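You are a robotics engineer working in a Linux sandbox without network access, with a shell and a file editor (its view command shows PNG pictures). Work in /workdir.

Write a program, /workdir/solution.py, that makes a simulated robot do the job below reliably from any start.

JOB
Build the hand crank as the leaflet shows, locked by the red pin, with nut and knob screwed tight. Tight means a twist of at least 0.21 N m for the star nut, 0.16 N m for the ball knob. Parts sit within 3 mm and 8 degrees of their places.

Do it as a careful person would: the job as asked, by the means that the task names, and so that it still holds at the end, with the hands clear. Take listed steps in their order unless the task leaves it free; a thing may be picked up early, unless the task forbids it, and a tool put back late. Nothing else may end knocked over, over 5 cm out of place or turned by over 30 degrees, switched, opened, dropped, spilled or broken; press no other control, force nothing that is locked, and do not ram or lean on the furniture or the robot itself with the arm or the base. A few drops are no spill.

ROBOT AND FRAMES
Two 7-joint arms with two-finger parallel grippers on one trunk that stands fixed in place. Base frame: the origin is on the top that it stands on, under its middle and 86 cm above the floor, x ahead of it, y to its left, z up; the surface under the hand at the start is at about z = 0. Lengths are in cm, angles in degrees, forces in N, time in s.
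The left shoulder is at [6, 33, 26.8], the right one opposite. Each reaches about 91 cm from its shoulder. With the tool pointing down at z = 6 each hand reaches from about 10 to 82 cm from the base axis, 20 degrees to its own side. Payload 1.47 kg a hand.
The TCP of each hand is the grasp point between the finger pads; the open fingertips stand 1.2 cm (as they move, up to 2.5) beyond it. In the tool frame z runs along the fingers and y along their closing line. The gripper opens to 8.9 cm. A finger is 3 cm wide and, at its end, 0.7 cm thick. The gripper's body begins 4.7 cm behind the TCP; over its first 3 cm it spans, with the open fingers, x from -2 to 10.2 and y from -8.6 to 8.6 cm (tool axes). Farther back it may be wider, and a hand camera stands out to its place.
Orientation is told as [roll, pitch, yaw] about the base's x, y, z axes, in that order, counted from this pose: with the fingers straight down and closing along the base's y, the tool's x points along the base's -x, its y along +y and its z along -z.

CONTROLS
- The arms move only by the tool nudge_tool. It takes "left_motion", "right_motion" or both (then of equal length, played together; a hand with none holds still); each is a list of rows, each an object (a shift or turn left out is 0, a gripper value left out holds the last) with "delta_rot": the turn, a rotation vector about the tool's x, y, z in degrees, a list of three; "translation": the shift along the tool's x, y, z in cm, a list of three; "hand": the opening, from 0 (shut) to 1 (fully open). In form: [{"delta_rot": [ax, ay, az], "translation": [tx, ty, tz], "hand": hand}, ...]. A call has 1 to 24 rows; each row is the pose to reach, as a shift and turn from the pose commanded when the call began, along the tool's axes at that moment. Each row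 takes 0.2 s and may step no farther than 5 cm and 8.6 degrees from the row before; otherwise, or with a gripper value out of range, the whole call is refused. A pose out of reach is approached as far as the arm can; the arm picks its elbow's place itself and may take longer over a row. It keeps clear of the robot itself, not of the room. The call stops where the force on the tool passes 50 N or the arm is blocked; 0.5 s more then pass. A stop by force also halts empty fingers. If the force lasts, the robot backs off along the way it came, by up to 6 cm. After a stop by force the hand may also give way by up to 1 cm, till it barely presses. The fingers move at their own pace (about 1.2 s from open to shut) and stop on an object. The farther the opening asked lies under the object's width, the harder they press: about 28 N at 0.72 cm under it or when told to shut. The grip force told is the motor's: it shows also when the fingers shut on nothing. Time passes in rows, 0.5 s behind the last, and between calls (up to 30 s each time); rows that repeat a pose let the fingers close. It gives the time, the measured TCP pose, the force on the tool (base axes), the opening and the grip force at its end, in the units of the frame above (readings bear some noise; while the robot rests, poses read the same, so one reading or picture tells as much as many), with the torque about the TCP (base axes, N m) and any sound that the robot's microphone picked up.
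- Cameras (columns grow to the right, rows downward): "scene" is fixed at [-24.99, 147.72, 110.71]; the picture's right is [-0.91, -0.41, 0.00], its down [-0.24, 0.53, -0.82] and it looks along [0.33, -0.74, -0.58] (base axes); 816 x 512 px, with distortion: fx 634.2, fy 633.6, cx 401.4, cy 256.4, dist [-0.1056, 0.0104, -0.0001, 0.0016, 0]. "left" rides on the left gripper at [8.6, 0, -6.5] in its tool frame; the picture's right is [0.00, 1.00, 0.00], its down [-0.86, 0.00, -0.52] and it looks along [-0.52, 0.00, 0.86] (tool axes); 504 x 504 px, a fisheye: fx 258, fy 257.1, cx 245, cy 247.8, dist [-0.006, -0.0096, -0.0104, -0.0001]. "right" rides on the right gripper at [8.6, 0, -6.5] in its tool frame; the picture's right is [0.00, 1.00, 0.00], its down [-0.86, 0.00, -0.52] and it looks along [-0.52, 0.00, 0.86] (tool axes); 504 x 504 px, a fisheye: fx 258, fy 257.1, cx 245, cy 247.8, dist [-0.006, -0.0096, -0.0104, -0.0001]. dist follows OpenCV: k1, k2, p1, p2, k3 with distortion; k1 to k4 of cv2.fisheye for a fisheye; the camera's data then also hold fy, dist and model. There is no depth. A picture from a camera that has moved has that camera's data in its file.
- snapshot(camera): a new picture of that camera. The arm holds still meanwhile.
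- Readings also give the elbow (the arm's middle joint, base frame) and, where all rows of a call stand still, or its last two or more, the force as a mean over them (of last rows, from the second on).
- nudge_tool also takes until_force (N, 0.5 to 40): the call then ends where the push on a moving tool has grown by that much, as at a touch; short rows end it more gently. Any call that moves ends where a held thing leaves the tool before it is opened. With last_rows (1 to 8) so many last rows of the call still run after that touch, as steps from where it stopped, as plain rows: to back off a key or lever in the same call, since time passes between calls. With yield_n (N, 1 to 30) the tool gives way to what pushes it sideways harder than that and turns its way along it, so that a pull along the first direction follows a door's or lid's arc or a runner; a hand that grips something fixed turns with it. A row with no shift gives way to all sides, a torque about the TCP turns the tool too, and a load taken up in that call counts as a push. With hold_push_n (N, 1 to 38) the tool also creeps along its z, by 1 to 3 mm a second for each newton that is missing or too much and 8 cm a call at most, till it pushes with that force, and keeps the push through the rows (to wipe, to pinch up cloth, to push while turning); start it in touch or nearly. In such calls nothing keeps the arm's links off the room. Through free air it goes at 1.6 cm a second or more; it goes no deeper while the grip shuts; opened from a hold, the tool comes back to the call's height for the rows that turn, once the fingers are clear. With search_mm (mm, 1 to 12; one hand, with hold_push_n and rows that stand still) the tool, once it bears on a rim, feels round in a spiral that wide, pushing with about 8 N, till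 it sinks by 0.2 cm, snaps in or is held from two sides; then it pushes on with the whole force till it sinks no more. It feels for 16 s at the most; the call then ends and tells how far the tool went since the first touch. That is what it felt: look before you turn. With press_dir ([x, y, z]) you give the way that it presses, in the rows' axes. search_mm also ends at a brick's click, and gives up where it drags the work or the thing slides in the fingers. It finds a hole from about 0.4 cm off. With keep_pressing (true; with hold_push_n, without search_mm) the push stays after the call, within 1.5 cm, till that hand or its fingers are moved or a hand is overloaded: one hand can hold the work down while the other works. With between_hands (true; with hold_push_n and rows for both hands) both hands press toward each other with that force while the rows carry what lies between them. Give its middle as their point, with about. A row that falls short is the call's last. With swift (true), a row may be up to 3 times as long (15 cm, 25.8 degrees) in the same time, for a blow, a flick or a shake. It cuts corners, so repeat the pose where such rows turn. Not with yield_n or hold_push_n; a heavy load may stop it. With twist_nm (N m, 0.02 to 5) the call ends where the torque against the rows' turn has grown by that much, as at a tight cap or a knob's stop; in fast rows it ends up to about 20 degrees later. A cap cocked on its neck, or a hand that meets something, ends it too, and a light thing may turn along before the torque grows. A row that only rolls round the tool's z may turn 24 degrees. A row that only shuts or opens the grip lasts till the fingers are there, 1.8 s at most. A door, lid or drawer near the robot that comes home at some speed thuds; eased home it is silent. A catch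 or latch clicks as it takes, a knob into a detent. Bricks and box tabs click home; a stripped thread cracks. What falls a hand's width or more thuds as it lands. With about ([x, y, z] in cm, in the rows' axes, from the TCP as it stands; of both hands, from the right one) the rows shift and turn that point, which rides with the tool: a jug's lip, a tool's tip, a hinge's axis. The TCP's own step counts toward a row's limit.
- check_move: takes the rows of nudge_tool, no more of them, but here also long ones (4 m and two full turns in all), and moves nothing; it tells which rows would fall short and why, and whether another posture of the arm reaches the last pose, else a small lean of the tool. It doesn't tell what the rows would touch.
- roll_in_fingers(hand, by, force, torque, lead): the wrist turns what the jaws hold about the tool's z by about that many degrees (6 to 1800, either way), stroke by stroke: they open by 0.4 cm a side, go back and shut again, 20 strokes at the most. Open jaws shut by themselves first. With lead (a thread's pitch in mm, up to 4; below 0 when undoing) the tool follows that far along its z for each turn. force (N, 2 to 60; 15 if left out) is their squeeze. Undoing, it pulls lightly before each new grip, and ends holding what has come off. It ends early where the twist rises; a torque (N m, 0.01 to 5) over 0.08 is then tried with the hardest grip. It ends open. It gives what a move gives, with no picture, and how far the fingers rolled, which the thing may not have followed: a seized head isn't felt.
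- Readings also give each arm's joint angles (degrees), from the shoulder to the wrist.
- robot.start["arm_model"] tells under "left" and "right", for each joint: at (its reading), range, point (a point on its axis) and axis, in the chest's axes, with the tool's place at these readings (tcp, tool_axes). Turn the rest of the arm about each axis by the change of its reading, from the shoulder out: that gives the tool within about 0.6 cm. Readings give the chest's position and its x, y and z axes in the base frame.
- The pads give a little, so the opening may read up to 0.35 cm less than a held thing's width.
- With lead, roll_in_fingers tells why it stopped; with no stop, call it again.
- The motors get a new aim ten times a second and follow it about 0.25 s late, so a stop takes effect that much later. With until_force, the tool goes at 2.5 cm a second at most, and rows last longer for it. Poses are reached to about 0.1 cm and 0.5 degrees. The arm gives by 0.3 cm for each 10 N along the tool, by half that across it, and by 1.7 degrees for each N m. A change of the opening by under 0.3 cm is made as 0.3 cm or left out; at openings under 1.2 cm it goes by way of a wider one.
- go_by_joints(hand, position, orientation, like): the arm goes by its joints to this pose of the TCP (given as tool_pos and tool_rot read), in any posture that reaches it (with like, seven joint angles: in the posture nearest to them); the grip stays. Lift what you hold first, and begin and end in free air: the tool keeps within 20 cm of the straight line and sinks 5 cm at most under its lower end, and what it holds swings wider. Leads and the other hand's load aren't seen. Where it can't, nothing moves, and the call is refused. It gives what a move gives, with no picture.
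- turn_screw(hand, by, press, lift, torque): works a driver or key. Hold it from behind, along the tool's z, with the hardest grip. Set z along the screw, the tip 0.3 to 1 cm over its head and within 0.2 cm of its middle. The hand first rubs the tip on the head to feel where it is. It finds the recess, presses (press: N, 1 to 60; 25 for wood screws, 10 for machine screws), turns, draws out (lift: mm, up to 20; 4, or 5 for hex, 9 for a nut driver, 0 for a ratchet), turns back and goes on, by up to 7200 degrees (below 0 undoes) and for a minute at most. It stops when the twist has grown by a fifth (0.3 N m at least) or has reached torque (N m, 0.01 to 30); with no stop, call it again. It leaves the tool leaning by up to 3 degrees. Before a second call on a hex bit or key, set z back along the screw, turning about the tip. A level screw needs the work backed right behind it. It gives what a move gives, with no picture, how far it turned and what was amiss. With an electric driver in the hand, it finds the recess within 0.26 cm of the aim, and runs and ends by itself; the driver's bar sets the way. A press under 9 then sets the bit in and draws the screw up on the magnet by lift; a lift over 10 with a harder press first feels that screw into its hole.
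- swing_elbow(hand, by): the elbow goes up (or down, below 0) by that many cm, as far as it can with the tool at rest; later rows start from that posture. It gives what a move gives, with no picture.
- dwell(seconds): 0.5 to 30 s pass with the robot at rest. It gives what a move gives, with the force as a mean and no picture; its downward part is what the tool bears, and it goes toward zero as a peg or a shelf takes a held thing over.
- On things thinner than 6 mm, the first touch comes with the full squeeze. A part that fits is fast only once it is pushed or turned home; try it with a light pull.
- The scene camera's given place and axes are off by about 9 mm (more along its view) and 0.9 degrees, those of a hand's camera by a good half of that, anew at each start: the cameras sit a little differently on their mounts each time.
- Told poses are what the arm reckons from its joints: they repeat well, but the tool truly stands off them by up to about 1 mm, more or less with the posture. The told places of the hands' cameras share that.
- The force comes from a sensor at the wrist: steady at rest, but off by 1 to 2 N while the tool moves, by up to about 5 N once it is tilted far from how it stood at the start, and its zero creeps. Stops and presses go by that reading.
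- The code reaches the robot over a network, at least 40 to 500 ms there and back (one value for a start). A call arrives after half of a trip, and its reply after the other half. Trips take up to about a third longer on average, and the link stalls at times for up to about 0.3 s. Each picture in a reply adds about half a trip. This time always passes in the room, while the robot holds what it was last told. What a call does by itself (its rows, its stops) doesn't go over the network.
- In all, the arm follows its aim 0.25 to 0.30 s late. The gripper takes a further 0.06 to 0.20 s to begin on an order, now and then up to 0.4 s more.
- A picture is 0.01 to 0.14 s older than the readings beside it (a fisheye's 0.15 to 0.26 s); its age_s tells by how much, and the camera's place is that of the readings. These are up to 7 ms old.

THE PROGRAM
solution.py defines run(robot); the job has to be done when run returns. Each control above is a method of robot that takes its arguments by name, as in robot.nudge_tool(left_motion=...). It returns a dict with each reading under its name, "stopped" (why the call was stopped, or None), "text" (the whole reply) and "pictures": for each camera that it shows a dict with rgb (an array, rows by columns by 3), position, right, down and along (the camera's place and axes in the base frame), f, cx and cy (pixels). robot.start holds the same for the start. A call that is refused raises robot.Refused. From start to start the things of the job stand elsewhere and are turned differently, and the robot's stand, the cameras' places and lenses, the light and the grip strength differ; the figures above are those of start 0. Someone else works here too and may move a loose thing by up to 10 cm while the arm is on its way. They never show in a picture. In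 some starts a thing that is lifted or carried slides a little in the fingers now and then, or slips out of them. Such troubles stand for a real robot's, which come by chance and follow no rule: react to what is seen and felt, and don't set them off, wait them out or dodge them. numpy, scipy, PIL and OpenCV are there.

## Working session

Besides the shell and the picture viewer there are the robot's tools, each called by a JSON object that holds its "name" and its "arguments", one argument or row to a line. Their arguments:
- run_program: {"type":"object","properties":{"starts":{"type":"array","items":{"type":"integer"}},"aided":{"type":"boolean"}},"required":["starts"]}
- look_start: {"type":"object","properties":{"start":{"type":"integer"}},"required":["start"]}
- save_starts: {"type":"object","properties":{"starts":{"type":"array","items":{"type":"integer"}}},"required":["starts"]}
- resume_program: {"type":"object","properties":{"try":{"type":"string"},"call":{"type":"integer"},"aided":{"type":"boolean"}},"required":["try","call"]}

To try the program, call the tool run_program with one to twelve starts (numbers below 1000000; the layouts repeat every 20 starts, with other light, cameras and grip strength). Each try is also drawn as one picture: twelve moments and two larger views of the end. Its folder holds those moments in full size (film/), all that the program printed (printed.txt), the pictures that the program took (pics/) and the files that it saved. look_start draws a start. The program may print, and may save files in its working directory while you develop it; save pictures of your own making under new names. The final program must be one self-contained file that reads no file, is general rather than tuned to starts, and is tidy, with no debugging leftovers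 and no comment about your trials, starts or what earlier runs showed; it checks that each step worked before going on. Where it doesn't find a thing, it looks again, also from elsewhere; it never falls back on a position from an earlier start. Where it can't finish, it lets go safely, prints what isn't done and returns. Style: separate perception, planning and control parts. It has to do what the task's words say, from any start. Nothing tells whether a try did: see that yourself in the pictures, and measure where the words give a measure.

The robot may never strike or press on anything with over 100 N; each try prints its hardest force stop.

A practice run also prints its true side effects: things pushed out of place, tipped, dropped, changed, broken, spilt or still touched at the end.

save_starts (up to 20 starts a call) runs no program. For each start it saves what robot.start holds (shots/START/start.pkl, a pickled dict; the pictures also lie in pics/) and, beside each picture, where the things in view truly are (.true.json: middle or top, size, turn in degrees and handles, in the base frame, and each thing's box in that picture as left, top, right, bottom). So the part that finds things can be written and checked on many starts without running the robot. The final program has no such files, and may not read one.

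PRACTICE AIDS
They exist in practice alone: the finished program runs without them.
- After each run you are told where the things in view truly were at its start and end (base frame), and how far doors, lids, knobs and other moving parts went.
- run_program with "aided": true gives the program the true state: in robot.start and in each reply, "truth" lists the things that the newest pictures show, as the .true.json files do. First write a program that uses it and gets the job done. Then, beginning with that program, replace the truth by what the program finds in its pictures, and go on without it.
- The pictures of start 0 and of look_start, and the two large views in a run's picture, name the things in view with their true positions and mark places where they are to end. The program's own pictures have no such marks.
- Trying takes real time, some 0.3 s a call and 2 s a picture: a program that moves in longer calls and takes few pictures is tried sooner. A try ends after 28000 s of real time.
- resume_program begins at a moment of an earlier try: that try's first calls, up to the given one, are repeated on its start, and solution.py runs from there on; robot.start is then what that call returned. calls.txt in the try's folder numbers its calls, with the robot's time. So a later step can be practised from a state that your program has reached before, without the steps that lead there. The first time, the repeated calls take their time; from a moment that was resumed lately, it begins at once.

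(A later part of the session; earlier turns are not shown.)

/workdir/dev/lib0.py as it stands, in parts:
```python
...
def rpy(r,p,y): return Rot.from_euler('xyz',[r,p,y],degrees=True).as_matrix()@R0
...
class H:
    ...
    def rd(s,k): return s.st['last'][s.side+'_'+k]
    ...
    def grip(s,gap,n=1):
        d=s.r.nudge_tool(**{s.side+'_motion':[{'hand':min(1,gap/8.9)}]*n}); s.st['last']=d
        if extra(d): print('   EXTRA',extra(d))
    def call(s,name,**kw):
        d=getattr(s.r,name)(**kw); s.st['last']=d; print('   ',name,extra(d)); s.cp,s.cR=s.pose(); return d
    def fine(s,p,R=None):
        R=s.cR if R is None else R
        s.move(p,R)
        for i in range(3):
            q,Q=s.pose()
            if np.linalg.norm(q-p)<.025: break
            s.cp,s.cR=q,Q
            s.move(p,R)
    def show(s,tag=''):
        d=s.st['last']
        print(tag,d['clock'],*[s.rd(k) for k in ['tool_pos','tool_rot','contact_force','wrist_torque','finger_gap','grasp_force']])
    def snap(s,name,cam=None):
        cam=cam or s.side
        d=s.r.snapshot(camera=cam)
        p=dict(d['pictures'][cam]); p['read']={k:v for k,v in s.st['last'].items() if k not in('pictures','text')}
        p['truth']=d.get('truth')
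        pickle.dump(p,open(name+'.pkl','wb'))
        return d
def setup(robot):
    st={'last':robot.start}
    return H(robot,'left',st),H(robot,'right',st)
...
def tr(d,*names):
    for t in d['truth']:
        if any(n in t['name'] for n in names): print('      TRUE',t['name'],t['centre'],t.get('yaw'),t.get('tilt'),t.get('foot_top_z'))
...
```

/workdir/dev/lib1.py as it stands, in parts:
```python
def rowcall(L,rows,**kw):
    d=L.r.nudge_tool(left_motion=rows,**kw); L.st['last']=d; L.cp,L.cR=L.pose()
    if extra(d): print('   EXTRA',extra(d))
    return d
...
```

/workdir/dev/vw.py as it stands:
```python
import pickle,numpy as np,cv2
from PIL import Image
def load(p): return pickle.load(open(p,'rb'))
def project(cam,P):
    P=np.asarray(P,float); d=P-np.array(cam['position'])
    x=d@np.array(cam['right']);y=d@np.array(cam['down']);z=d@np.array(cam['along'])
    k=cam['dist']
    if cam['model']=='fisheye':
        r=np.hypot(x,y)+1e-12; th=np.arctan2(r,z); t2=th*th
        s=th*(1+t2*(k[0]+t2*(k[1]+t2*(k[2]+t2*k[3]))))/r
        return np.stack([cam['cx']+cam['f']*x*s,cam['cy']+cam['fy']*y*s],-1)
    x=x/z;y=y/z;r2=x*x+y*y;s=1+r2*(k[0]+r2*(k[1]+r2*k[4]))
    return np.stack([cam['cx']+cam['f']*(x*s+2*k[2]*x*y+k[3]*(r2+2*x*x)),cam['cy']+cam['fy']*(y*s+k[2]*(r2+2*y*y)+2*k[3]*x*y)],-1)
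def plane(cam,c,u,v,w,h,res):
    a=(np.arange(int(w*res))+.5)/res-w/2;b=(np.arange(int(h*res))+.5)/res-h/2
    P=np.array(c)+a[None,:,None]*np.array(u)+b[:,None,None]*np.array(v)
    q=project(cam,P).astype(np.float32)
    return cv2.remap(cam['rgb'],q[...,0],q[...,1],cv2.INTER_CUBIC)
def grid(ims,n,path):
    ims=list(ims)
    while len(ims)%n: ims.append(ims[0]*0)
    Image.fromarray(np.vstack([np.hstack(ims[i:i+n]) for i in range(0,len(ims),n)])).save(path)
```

{"name": "resume_program", "arguments": {
  "try": "023_start1",
  "call": 326,
  "aided": true
}}

```text
start 1: the program ran to its end; ended at 619 s after 18 calls; force stops 0; side effects: crank knob is still touched; picture: runs/025_start1/film.png
truly, at the start (base frame, cm): bronze thrust washer middle [26.8, 38.0, 4.3], turned -90.0 degrees; brass bushing middle [30.3, 45.5, 5.2], turned -90.0 degrees; chain sprocket middle [38.3, 39.0, 5.1], turned -90.0 degrees; crank arm middle [41.8, 2.2, 4.5], turned -90.0 degrees; steel top washer middle [25.8, 30.0, 4.2], turned -90.0 degrees; lock pin middle [31.3, -3.5, 6.9], turned -90.0 degrees; star nut middle [26.3, 12.0, 4.1], turned -90.0 degrees; ball knob middle [28.3, 4.0, 5.3], turned -90.0 degrees; nut middle [58.4, 41.8, 37.6], turned 102.0 degrees; wing nut middle [58.4, 32.0, 38.1], turned 102.0 degrees; plywood sample middle [30.0, 61.0, 0.6], turned 90.0 degrees; bottom third sixteen-drawer parts cabinet drawer middle [61.3, 40.2, 38.9], slid to 0.0 (shut 0.0, open 12.5); bottom right sixteen-drawer parts cabinet drawer middle [61.3, 30.5, 38.9], slid to 0.0 (shut 0.0, open 12.5); crank mount middle [36.3, 21.0, 8.1], turned -90.0 degrees; crank leaflet middle [58.0, 18.0, 13.0], turned -90.0 degrees; crank parts board middle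 [34.3, 21.0, 4.3], turned -90.0 degrees
truly, at the end (base frame, cm): bronze thrust washer middle [36.2, 26.1, 6.8], turned -89.0 degrees; chain sprocket middle [36.2, 26.1, 8.8], turned -90.0 degrees; crank arm middle [36.2, 20.3, 10.1], turned -90.0 degrees; steel top washer middle [36.2, 26.1, 10.9], turned -90.0 degrees; lock pin middle [36.2, 19.6, 8.2], turned -90.0 degrees; star nut middle [36.2, 26.1, 11.9], turned -103.0 degrees; ball knob middle [36.0, 13.5, 12.6], turned 133.0 degrees; crank mount middle [36.2, 21.1, 8.1], turned -90.0 degrees; crank parts board middle [34.3, 21.0, 4.3], turned -90.0 degrees; crank leaflet middle [58.0, 18.0, 13.0], turned -90.0 degrees; nail middle [56.0, -25.0, 8.1], slid to 0.0 (shut 0.0, open 3.6); burred steel strip middle [41.0, -25.0, 0.3], turned 86.0 degrees; block with a started nail middle [56.0, -25.0, 3.2], turned 83.0 degrees; corded drill middle [39.1, -50.1, 3.1], turned 180.0 degrees; drill chuck middle [50.6, -43.5, 3.1], turned to 0.0 degrees (shut 0.0, open 360.0); drill trigger middle [37.0, -48.4, 2.3], slid to -0.0 (shut 0.0, open 0.8)
truly, parts that move: bottom third sixteen-drawer parts cabinet drawer slides from 0 (shut) to 125 (open) mm: 0 at the start, 0 to 0 on the way, 0 at the end; bottom right sixteen-drawer parts cabinet drawer slides from 0 (shut) to 125 (open) mm: 0 at the start, 0 to 0 on the way, 0 at the end; nail slides from 0 (shut) to 36 (open) mm: 0 at the start, 0 to 0 on the way, 0 at the end; drill chuck turns from 0 (shut) to 360 (open) degrees: 0 at the start, 0 to 0 on the way, 0 at the end; drill trigger slides from 0 (shut) to 8 (open) mm: -0 at the start, -0 to -0 on the way, -0 at the end
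start 591.7 [36.16, 13.52, 13.96] [0.1, 0.0, -89.8] [-0.3, -0.2, 1.5] [-0.01, -0.02, 0.01] 3.76 27.3
grip 596.3 [36.15, 13.5, 13.93] [-0.1, 0.0, -45.1] [-0.7, -1.3, 1.0] [-0.02, -0.02, -0.03] 3.67 28.3
   EXTRA stopped in row 12 (left hand): the torque grew by the amount asked
turn 601.2 [36.18, 13.51, 14.03] [-0.8, -0.1, -158.3] [0.2, -0.9, -0.2] [-0.01, 0.08, 0.02] 3.63 27.7
twist 602.7 [36.14, 13.49, 14.02] [-0.9, -0.2, -160.1] [0.0, -0.3, 0.2] [0.02, 0.04, 0.01] 3.63 27.7
twist 604.2 [36.21, 13.49, 14.04] [-1.0, -0.3, -162.1] [-0.4, -0.4, -0.1] [0.0, -0.01, 0.02] 3.63 28.7
twist 605.7 [36.21, 13.5, 14.11] [-0.8, -0.4, -164.1] [-0.3, -0.6, 1.3] [0.18, 0.04, 0.02] 3.63 27.9
twist 607.2 [36.18, 13.49, 14.1] [-0.9, -0.1, -166.3] [-0.3, -0.6, 1.1] [0.03, 0.11, 0.03] 3.63 27.9
twist 608.6 [36.19, 13.49, 14.14] [-0.9, -0.3, -168.2] [-0.5, -0.7, 0.5] [-0.01, 0.02, 0.05] 3.63 28.3
twist 610.1 [36.19, 13.49, 14.13] [-1.0, -0.3, -170.1] [-0.1, -0.9, 0.5] [0.06, 0.04, 0.04] 3.63 27.5
twist 611.6 [36.18, 13.49, 14.15] [-0.9, -0.4, -172.1] [-0.2, -0.5, 1.9] [0.24, 0.06, 0.04] 3.63 28.2
twist 613.0 [36.18, 13.49, 14.15] [-0.9, -0.5, -174.2] [-0.3, -0.5, 2.0] [0.21, 0.05, 0.03] 3.63 27.9
twist 614.5 [36.17, 13.47, 14.13] [-1.1, -0.4, -176.3] [0.1, -1.3, 3.6] [0.38, 0.14, 0.03] 3.63 28.3
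twist 616.0 [36.16, 13.47, 14.13] [-1.2, -0.5, -178.3] [-0.2, -1.5, 3.4] [0.39, 0.06, 0.04] 3.63 28.3
twist 617.5 [36.15, 13.47, 14.16] [-1.1, -0.6, 179.8] [-0.2, -0.4, 2.1] [0.18, 0.06, 0.04] 3.63 27.9
twist 618.9 [36.16, 13.47, 14.15] [-1.2, -0.7, 178.1] [-0.2, -1.3, 2.9] [0.35, 0.09, 0.05] 3.63 27.9
      TRUE crank arm [36.2, 20.3, 10.1] -90.0 3 [8.5, 11.6]
      TRUE lock pin [36.2, 19.6, 8.2] -90.0 2 [4.8, 11.6]
      TRUE ball knob [36.0, 13.5, 12.6] 133.0 3 [10.4, 14.8]
```

```bash
cd /workdir; python -c "
import pickle
for i in range(20):
    s=pickle.load(open('shots/%d/start.pkl'%i,'rb'));print(i,s['left_tool_pos'],s['left_tool_rot'][2],[round(x) for x in s['left_joint angles']],s['right_tool_pos'],s['right_tool_rot'][2],[round(x) for x in s['right_joint angles']],s['chest position'][2])
"
```

```text
0 [37.27, 43.02, 38.04] 0.1 [-59, -33, 28, 118, 15, 92, 146] [38.8, 5.48, 34.73] 0.0 [42, 6, 8, 91, -1, 84, -130] 26.82
1 [29.31, 45.5, 30.2] 0.0 [-44, -44, 11, 141, 8, 83, 143] [38.89, 5.07, 35.47] 0.0 [45, 5, 4, 90, 0, 85, -131] 26.8
2 [6.74, 73.03, 32.49] 0.1 [-87, -15, -2, 117, -1, 78, 92] [31.79, 3.64, 37.45] 0.1 [50, -5, 4, 99, 0, 87, -126] 26.8
3 [36.83, 49.86, 38.13] 0.1 [-37, -24, 6, 115, 2, 89, 149] [38.74, 5.85, 33.17] 0.0 [43, 6, 8, 93, -1, 81, -130] 26.8
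4 [43.43, 47.55, 33.92] 0.0 [-61, -18, 34, 114, 10, 82, 150] [31.64, 5.25, 38.63] 0.0 [52, -2, 4, 94, 0, 89, -124] 26.79
5 [31.33, 45.7, 37.73] 0.0 [-43, -38, 10, 124, 6, 92, 146] [39.02, 3.25, 35.07] 0.0 [43, 2, 4, 94, 0, 84, -132] 26.79
6 [6.88, 73.03, 34.74] 0.0 [-87, -15, -2, 113, 0, 82, 92] [46.18, 2.65, 29.37] 0.0 [34, 12, 9, 92, -2, 76, -137] 26.8
7 [37.74, 51.78, 30.41] 0.0 [-42, -22, 9, 126, 4, 76, 146] [38.6, 6.71, 31.95] 0.0 [44, 7, 7, 94, -1, 80, -129] 26.81
8 [34.02, 52.04, 36.16] 0.0 [-59, -28, 18, 120, 8, 87, 137] [39.1, 2.43, 38.35] 0.0 [40, 2, 7, 88, 0, 89, -133] 26.79
9 [34.93, 46.03, 35.36] 0.0 [-47, -33, 16, 125, 8, 87, 146] [38.52, 7.06, 32.17] 0.0 [47, 7, 5, 93, -1, 80, -129] 26.79
10 [40.65, 46.82, 32.22] 0.1 [-41, -22, 16, 122, 6, 79, 153] [38.78, 5.52, 34.31] 0.1 [46, 6, 4, 92, 0, 83, -130] 26.82
11 [18.58, 71.02, 29.16] 0.0 [-70, -15, -1, 122, 0, 73, 109] [38.94, 4.26, 28.03] 0.0 [45, 4, 4, 104, 0, 72, -131] 26.82
12 [40.62, 49.51, 30.39] -0.1 [-44, -20, 16, 123, 5, 75, 150] [46.28, 0.39, 29.2] 0.0 [27, 9, 14, 96, -2, 76, -139] 26.81
13 [38.44, 52.9, 35.43] 0.0 [-39, -19, 6, 115, 2, 84, 146] [46.28, 1.29, 32.48] 0.0 [32, 10, 10, 89, -2, 81, -138] 26.8
14 [39.93, 41.33, 38.7] 0.0 [-60, -30, 33, 113, 16, 93, 150] [46.27, 0.96, 35.39] 0.0 [31, 10, 10, 84, -2, 86, -139] 26.8
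15 [33.89, 47.39, 34.96] -0.1 [-44, -32, 12, 126, 6, 86, 146] [46.27, 0.54, 33.16] 0.0 [30, 9, 11, 89, -2, 82, -139] 26.8
16 [38.28, 51.4, 32.38] 0.0 [-58, -23, 23, 122, 9, 80, 142] [38.31, 7.56, 33.12] 0.1 [47, 8, 5, 90, -1, 82, -128] 26.8
17 [41.05, 44.87, 35.48] 0.0 [-41, -22, 18, 117, 7, 84, 155] [45.59, 8.06, 28.2] 0.0 [41, 19, 6, 84, -2, 77, -133] 26.79
18 [35.59, 39.81, 36.22] 0.1 [-37, -35, 16, 125, 10, 89, 156] [38.95, 4.16, 33.68] 0.4 [45, 4, 4, 95, 0, 82, -132] 26.79
19 [38.04, 51.62, 32.94] 0.0 [-64, -24, 28, 121, 11, 81, 139] [39.08, 1.97, 38.18] 0.1 [42, 2, 4, 90, 0, 89, -133] 26.79
```

```bash
cd /workdir; cat > dev/e7.py <<'EOF'
def run(robot):
    L,R=setup(robot)
    a=3.5
    Y=Rot.from_euler('x',a,degrees=True).as_matrix()@rpy(0,0,-90)
    L.grip(4.9)
    L.fine([36.15,13.25,13.6],Y); tr(L.snap('a'),'knob','arm')
    L.grip(0); L.show('grip')
    for k in range(6):
        d=L.call('roll_in_fingers',hand='left',by=540,force=15,torque=.24,lead=1.25); L.show('roll')
        tr(L.snap('r%d'%k),'knob','arm')
        if d['stopped'] or 'stopped' in d['text']: break
    L.grip(0); L.show('grip')
    for k in range(16):
        rowcall(L,[{'delta_rot':[0,0,2]}]*4); L.show('twist')
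        if abs(L.rd('wrist_torque')[2])>.9: break
    tr(L.snap('e'),'knob','arm','pin')
EOF
cat dev/lib0.py dev/lib1.py dev/e7.py > solution.py
```

```text
(no output)
```

{"name": "resume_program", "arguments": {
  "try": "023_start1",
  "call": 326,
  "aided": true
}}

```text
start 1: the program ran to its end; ended at 790 s after 33 calls; force stops 0; side effects: crank knob is still touched; picture: runs/026_start1/film.png
truly, at the start (base frame, cm): bronze thrust washer middle [26.8, 38.0, 4.3], turned -90.0 degrees; brass bushing middle [30.3, 45.5, 5.2], turned -90.0 degrees; chain sprocket middle [38.3, 39.0, 5.1], turned -90.0 degrees; crank arm middle [41.8, 2.2, 4.5], turned -90.0 degrees; steel top washer middle [25.8, 30.0, 4.2], turned -90.0 degrees; lock pin middle [31.3, -3.5, 6.9], turned -90.0 degrees; star nut middle [26.3, 12.0, 4.1], turned -90.0 degrees; ball knob middle [28.3, 4.0, 5.3], turned -90.0 degrees; nut middle [58.4, 41.8, 37.6], turned 102.0 degrees; wing nut middle [58.4, 32.0, 38.1], turned 102.0 degrees; plywood sample middle [30.0, 61.0, 0.6], turned 90.0 degrees; bottom third sixteen-drawer parts cabinet drawer middle [61.3, 40.2, 38.9], slid to 0.0 (shut 0.0, open 12.5); bottom right sixteen-drawer parts cabinet drawer middle [61.3, 30.5, 38.9], slid to 0.0 (shut 0.0, open 12.5); crank mount middle [36.3, 21.0, 8.1], turned -90.0 degrees; crank leaflet middle [58.0, 18.0, 13.0], turned -90.0 degrees; crank parts board middle [34.3, 21.0, 4.3], turned -90.0 degrees
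truly, at the end (base frame, cm): bronze thrust washer middle [36.3, 26.1, 6.8], turned -90.0 degrees; chain sprocket middle [36.3, 26.1, 8.9], turned -93.0 degrees; crank arm middle [36.0, 20.3, 9.9], turned -94.0 degrees; ball knob middle [35.6, 13.6, 11.7], turned -93.0 degrees; crank mount middle [36.3, 21.1, 8.1], turned -90.0 degrees; crank parts board middle [34.3, 21.0, 4.3], turned -90.0 degrees; crank leaflet middle [58.0, 18.0, 13.0], turned -90.0 degrees; nail middle [56.0, -25.0, 8.1], slid to 0.0 (shut 0.0, open 3.6); burred steel strip middle [41.0, -25.0, 0.3], turned 86.0 degrees; block with a started nail middle [56.0, -25.0, 3.2], turned 83.0 degrees; corded drill middle [39.1, -50.1, 3.1], turned 180.0 degrees; drill chuck middle [50.6, -43.5, 3.1], turned to 0.0 degrees (shut 0.0, open 360.0); drill trigger middle [37.0, -48.4, 2.3], slid to -0.0 (shut 0.0, open 0.8)
truly, parts that move: bottom third sixteen-drawer parts cabinet drawer slides from 0 (shut) to 125 (open) mm: 0 at the start, 0 to 0 on the way, 0 at the end; bottom right sixteen-drawer parts cabinet drawer slides from 0 (shut) to 125 (open) mm: 0 at the start, 0 to 0 on the way, 0 at the end; nail slides from 0 (shut) to 36 (open) mm: 0 at the start, 0 to 0 on the way, 0 at the end; drill chuck turns from 0 (shut) to 360 (open) degrees: 0 at the start, 0 to 0 on the way, 0 at the end; drill trigger slides from 0 (shut) to 8 (open) mm: -0 at the start, -0 to -0 on the way, -0 at the end
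    roll_in_fingers fingers rolled: 540.0 | strokes: 5
roll 713.1 [36.11, 13.34, 13.24] [-0.5, -3.2, 89.5] [-0.2, 0.0, 0.5] [-0.02, -0.03, 0.01] 5.52 0.2
      TRUE crank arm [36.2, 20.3, 9.9] -90.0 4 [8.1, 11.6]
      TRUE ball knob [36.1, 13.4, 11.7] 90.0 4 [9.5, 13.9]
    roll_in_fingers fingers rolled: 502.0 | strokes: 6 | stopped: the twist at the wrist rose to the torque asked for
roll 764.3 [36.09, 13.3, 13.22] [-3.1, -1.2, 152.7] [-0.5, 0.0, 1.1] [-0.02, -0.07, 0.01] 5.52 0.0
      TRUE crank arm [36.2, 20.3, 9.9] -90.0 4 [8.1, 11.6]
      TRUE ball knob [36.1, 13.5, 11.5] -88.0 4 [9.3, 13.7]
grip 766.0 [36.09, 13.33, 13.22] [-3.1, -1.2, 152.8] [-0.4, 1.2, 1.4] [-0.01, -0.04, 0.03] 3.76 28.0
twist 767.5 [36.09, 13.33, 13.22] [-3.0, -1.4, 151.2] [-2.6, -0.6, 1.1] [0.0, 0.09, 0.32] 3.76 27.9
twist 768.9 [36.0, 13.33, 13.22] [-2.8, -1.6, 149.6] [-3.1, 0.1, 1.4] [-0.1, 0.07, 0.43] 3.76 27.5
twist 770.4 [35.99, 13.31, 13.19] [-2.8, -1.6, 147.4] [-4.3, 0.0, 1.9] [-0.14, 0.06, 0.54] 3.76 27.7
twist 771.9 [35.98, 13.3, 13.2] [-2.6, -1.7, 145.8] [-4.0, -1.0, 1.6] [-0.06, 0.09, 0.56] 3.76 27.9
twist 773.3 [35.99, 13.26, 13.22] [-2.4, -1.8, 143.5] [-4.0, -1.5, 1.7] [-0.1, 0.06, 0.54] 3.76 27.6
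twist 774.8 [36.03, 13.23, 13.25] [-2.4, -1.9, 141.5] [-3.8, -3.3, 0.9] [-0.08, 0.08, 0.52] 3.76 27.8
twist 776.3 [36.05, 13.2, 13.31] [-2.2, -2.0, 139.3] [-3.5, -3.5, 1.0] [-0.15, 0.06, 0.5] 3.72 28.5
twist 777.8 [36.1, 13.15, 13.33] [-2.3, -1.9, 137.1] [-2.9, -3.8, 1.2] [-0.12, 0.07, 0.38] 3.72 28.0
twist 779.2 [36.07, 13.08, 13.29] [-2.5, -2.0, 135.4] [-2.4, -5.2, 0.9] [-0.18, 0.07, 0.41] 3.67 27.8
twist 780.7 [36.07, 13.03, 13.28] [-2.4, -1.9, 133.4] [-2.8, -4.7, 1.3] [-0.2, 0.05, 0.51] 3.67 28.1
twist 782.2 [36.1, 13.04, 13.29] [-2.2, -2.0, 131.5] [-4.5, -6.9, 1.6] [-0.13, 0.07, 0.69] 3.67 28.0
twist 783.6 [36.06, 13.0, 13.3] [-2.2, -2.1, 129.9] [-4.8, -7.3, 1.6] [-0.22, 0.05, 0.8] 3.67 28.2
twist 785.1 [36.04, 12.93, 13.33] [-2.2, -2.2, 128.2] [-5.4, -7.8, 1.7] [-0.26, 0.07, 0.9] 3.72 27.9
twist 786.6 [36.0, 12.93, 13.4] [-1.8, -2.4, 125.9] [-5.5, -10.1, 2.3] [-0.24, 0.0, 0.89] 3.72 28.0
twist 788.1 [36.05, 12.88, 13.41] [-1.8, -2.4, 124.1] [-6.3, -11.0, 3.0] [-0.24, 0.08, 0.89] 3.76 27.5
twist 789.6 [36.03, 12.79, 13.38] [-1.8, -2.4, 121.9] [-5.7, -10.8, 2.5] [-0.22, 0.03, 0.88] 3.76 28.3
      TRUE crank arm [36.0, 20.3, 9.9] -94.0 3 [8.3, 11.6]
      TRUE lock pin [36.1, 19.6, 8.2] -93.0 5 [4.7, 11.7]
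      TRUE ball knob [35.6, 13.6, 11.7] -93.0 3 [9.5, 13.8]
```

```bash
cd /workdir/dev; python -c "
from vw import *
import json
ims=[]
for i in range(20):
    s=load('../shots/%d/start.pkl'%i)
    t=json.load(open('../shots/%d/pics/000_scene.true.json'%i))
    t=t if isinstance(t,list) else t.get('things',t)
    m=[x for x in t if 'mount' in x['name']]
    c=m[0]['centre'] if m else [36,21,8]
    ims.append(plane(s['pictures']['right'],[c[0]-2,c[1]-13,4],[1,0,0],[0,-1,0],30,40,9))
grid(ims,7,'../v/a.png')
print(t[0])
"
```

```text
{'name': 'bronze thrust washer', 'centre': [26.8, 38.0, 4.3], 'size': [3.4, 3.4, 0.4], 'yaw': -90.0, 'tilt': 0, 'foot_top_z': [4.1, 4.5], 'box': [267, 216, 287, 236]}
```

View /workdir/v/a.png

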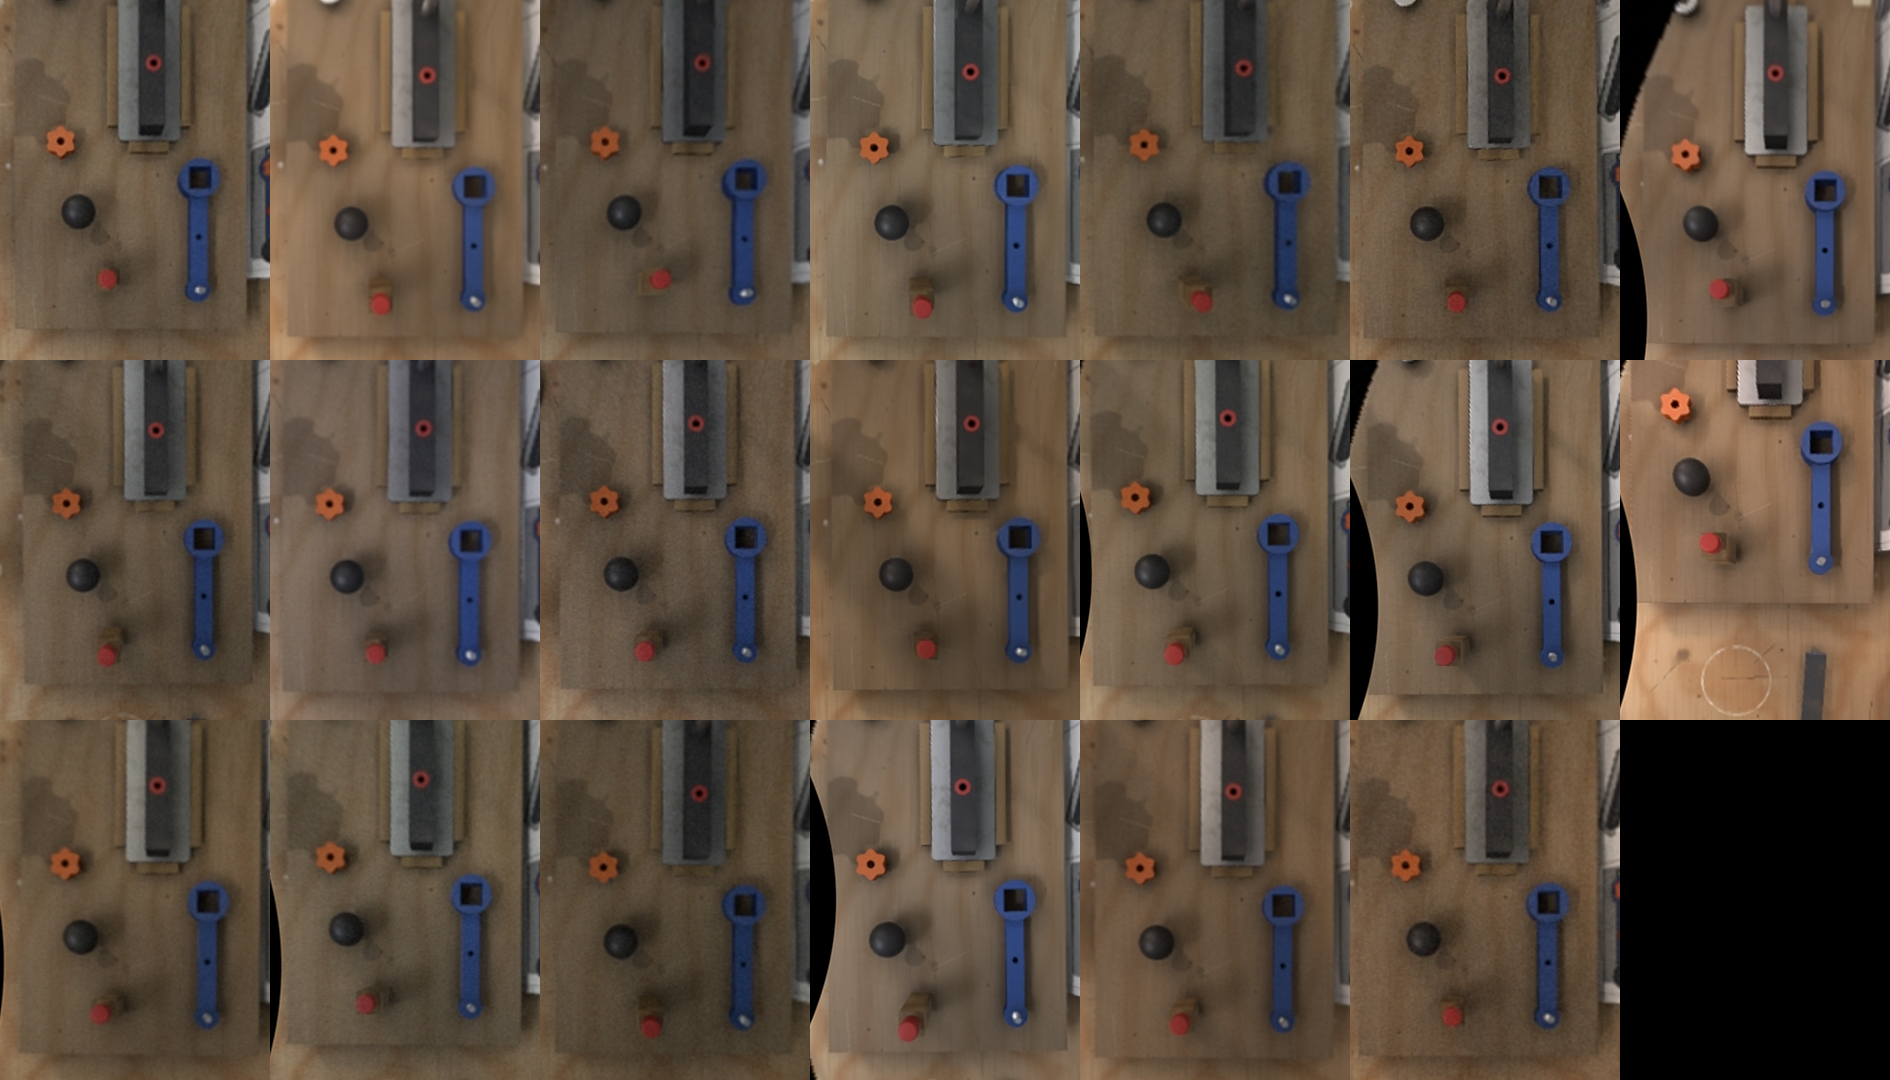

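```bash
cd /workdir; ls runs/026_start1/pics | head; ls runs/026_start1/pics | wc -l; cat runs/026_start1/pics/$(ls runs/026_start1/pics | grep json | tail -1); df -h . | tail -1; python - <<'EOF'
import pickle
p=pickle.load(open('runs/026_start1/r0.pkl','rb'))
print({k:v for k,v in p['read'].items() if k!='truth'})
for t in p['truth']: print(t)
EOF
```

```text
379_left.json
379_left.png
385_left.json
385_left.png
389_left.json
389_left.png
392_left.json
392_left.png
395_left.json
395_left.png
14
{"position": [40.48, 5.11, 19.45], "right": [-0.849, -0.5276, -0.032], "down": [-0.455, 0.6986, 0.5522], "along": [-0.2689, 0.4833, -0.8331], "f": 258.0, "cx": 245.0, "cy": 247.8, "fy": 257.1, "dist": [-0.006, -0.0096, -0.0104, -0.0001], "model": "fisheye", "age_s": 0.193}/dev/vda        252G  1.8G   80G   3% /
{'stopped': None, 'clock': 629.9, 'left_tool_pos': [36.25, 13.3, 13.54], 'left_tool_rot': [-0.2, -3.4, 89.5], 'left_contact_force': [-0.1, 0.0, 0.4], 'left_mean force': [-0.15, 0.02, 0.26], 'left_wrist_torque': [-0.04, 0.01, 0.01], 'left_finger_gap': 5.52, 'left_grasp_force': 0.1, 'left_joint angles': [24.6, -11.9, 9.9, 145.6, -1.2, 47.9, -55.4], 'left_elbow': [4.7, 32.59, 56.49], 'right_tool_pos': [36.04, -25.01, 29.97], 'right_tool_rot': [0.0, -0.1, 0.0], 'right_contact_force': [-0.3, 0.1, -0.1], 'right_mean force': [-0.21, 0.04, -0.08], 'right_wrist_torque': [0.0, -0.04, 0.0], 'right_finger_gap': 8.89, 'right_grasp_force': 0.0, 'right_joint angles': [32.0, -34.3, -13.1, 135.1, -7.5, 78.5, -157.4], 'right_elbow': [-3.79, -40.49, 53.91], 'chest position': [-0.01, 0.0, 26.8], 'chest axes': [[1.0, 0.0, 0.0], [0.0, 1.0, 0.0], [0.0, 0.0, 1.0]], 'fingers rolled': 540.0, 'strokes': 4}
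{'name': 'chain sprocket', 'centre': [36.2, 26.1, 8.9], 'size': [5.3, 5.3, 3.7], 'yaw': -90.0, 'tilt': 1, 'foot_top_z': [7.0, 10.7]}
{'name': 'crank arm', 'centre': [36.2, 20.3, 9.9], 'size': [16.0, 4.4, 2.5], 'yaw': -90.0, 'tilt': 3, 'foot_top_z': [8.2, 11.6]}
{'name': 'steel top washer', 'centre': [36.2, 26.1, 10.9], 'size': [3.0, 3.0, 0.3], 'yaw': -90.0, 'tilt': 0, 'foot_top_z': [10.8, 11.1]}
{'name': 'lock pin', 'centre': [36.2, 19.6, 8.0], 'size': [1.8, 1.8, 6.8], 'yaw': -89.0, 'tilt': 1, 'foot_top_z': [4.6, 11.5]}
{'name': 'star nut', 'centre': [36.2, 26.1, 11.9], 'size': [3.1, 3.1, 1.6], 'yaw': -103.0, 'tilt': 0, 'foot_top_z': [11.1, 12.7]}
{'name': 'ball knob', 'centre': [36.3, 13.4, 12.1], 'size': [3.8, 3.8, 4.2], 'yaw': 90.0, 'tilt': 3, 'foot_top_z': [9.9, 14.3]}
{'name': 'crank mount', 'centre': [36.2, 21.1, 8.1], 'size': [17.0, 7.0, 9.7], 'yaw': -90.0, 'tilt': 0, 'foot_top_z': [3.3, 12.9]}
{'name': 'crank parts board', 'centre': [34.3, 21.0, 4.3], 'size': [60.0, 27.0, 8.6], 'yaw': -90.0, 'tilt': 0, 'foot_top_z': [0.0, 8.7]}
{'name': 'crank leaflet', 'centre': [58.0, 18.0, 13.0], 'size': [42.0, 20.2, 26.0], 'yaw': -90.0, 'tilt': 0, 'foot_top_z': [0.0, 26.0]}
{'name': 'nail', 'centre': [56.0, -25.0, 8.1], 'moves': 'slides', 'axis': [0.0, 0.0, -1.0], 'now': 0.0, 'shut_open': [0.0, 3.6]}
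{'name': 'burred steel strip', 'centre': [41.0, -25.0, 0.3], 'size': [20.0, 2.5, 0.5], 'yaw': 86.0, 'tilt': 0, 'foot_top_z': [0.0, 0.5]}
{'name': 'block with a started nail', 'centre': [56.0, -25.0, 3.2], 'size': [20.0, 8.9, 6.4], 'yaw': 83.0, 'tilt': 0, 'foot_top_z': [0.0, 6.4]}
{'name': 'corded drill', 'centre': [39.1, -50.1, 3.1], 'size': [18.8, 19.9, 6.2], 'yaw': 180.0, 'tilt': 0, 'foot_top_z': [0.0, 6.2]}
{'name': 'drill chuck', 'centre': [50.6, -43.5, 3.1], 'moves': 'turns', 'axis': [1.0, 0.0, 0.0], 'pivot': [50.0, -43.5, 3.1], 'now': 0.0, 'shut_open': [0.0, 360.0]}
{'name': 'drill trigger', 'centre': [37.0, -48.4, 2.3], 'moves': 'slides', 'axis': [-1.0, 0.0, 0.0], 'now': -0.0, 'shut_open': [0.0, 0.8]}
```

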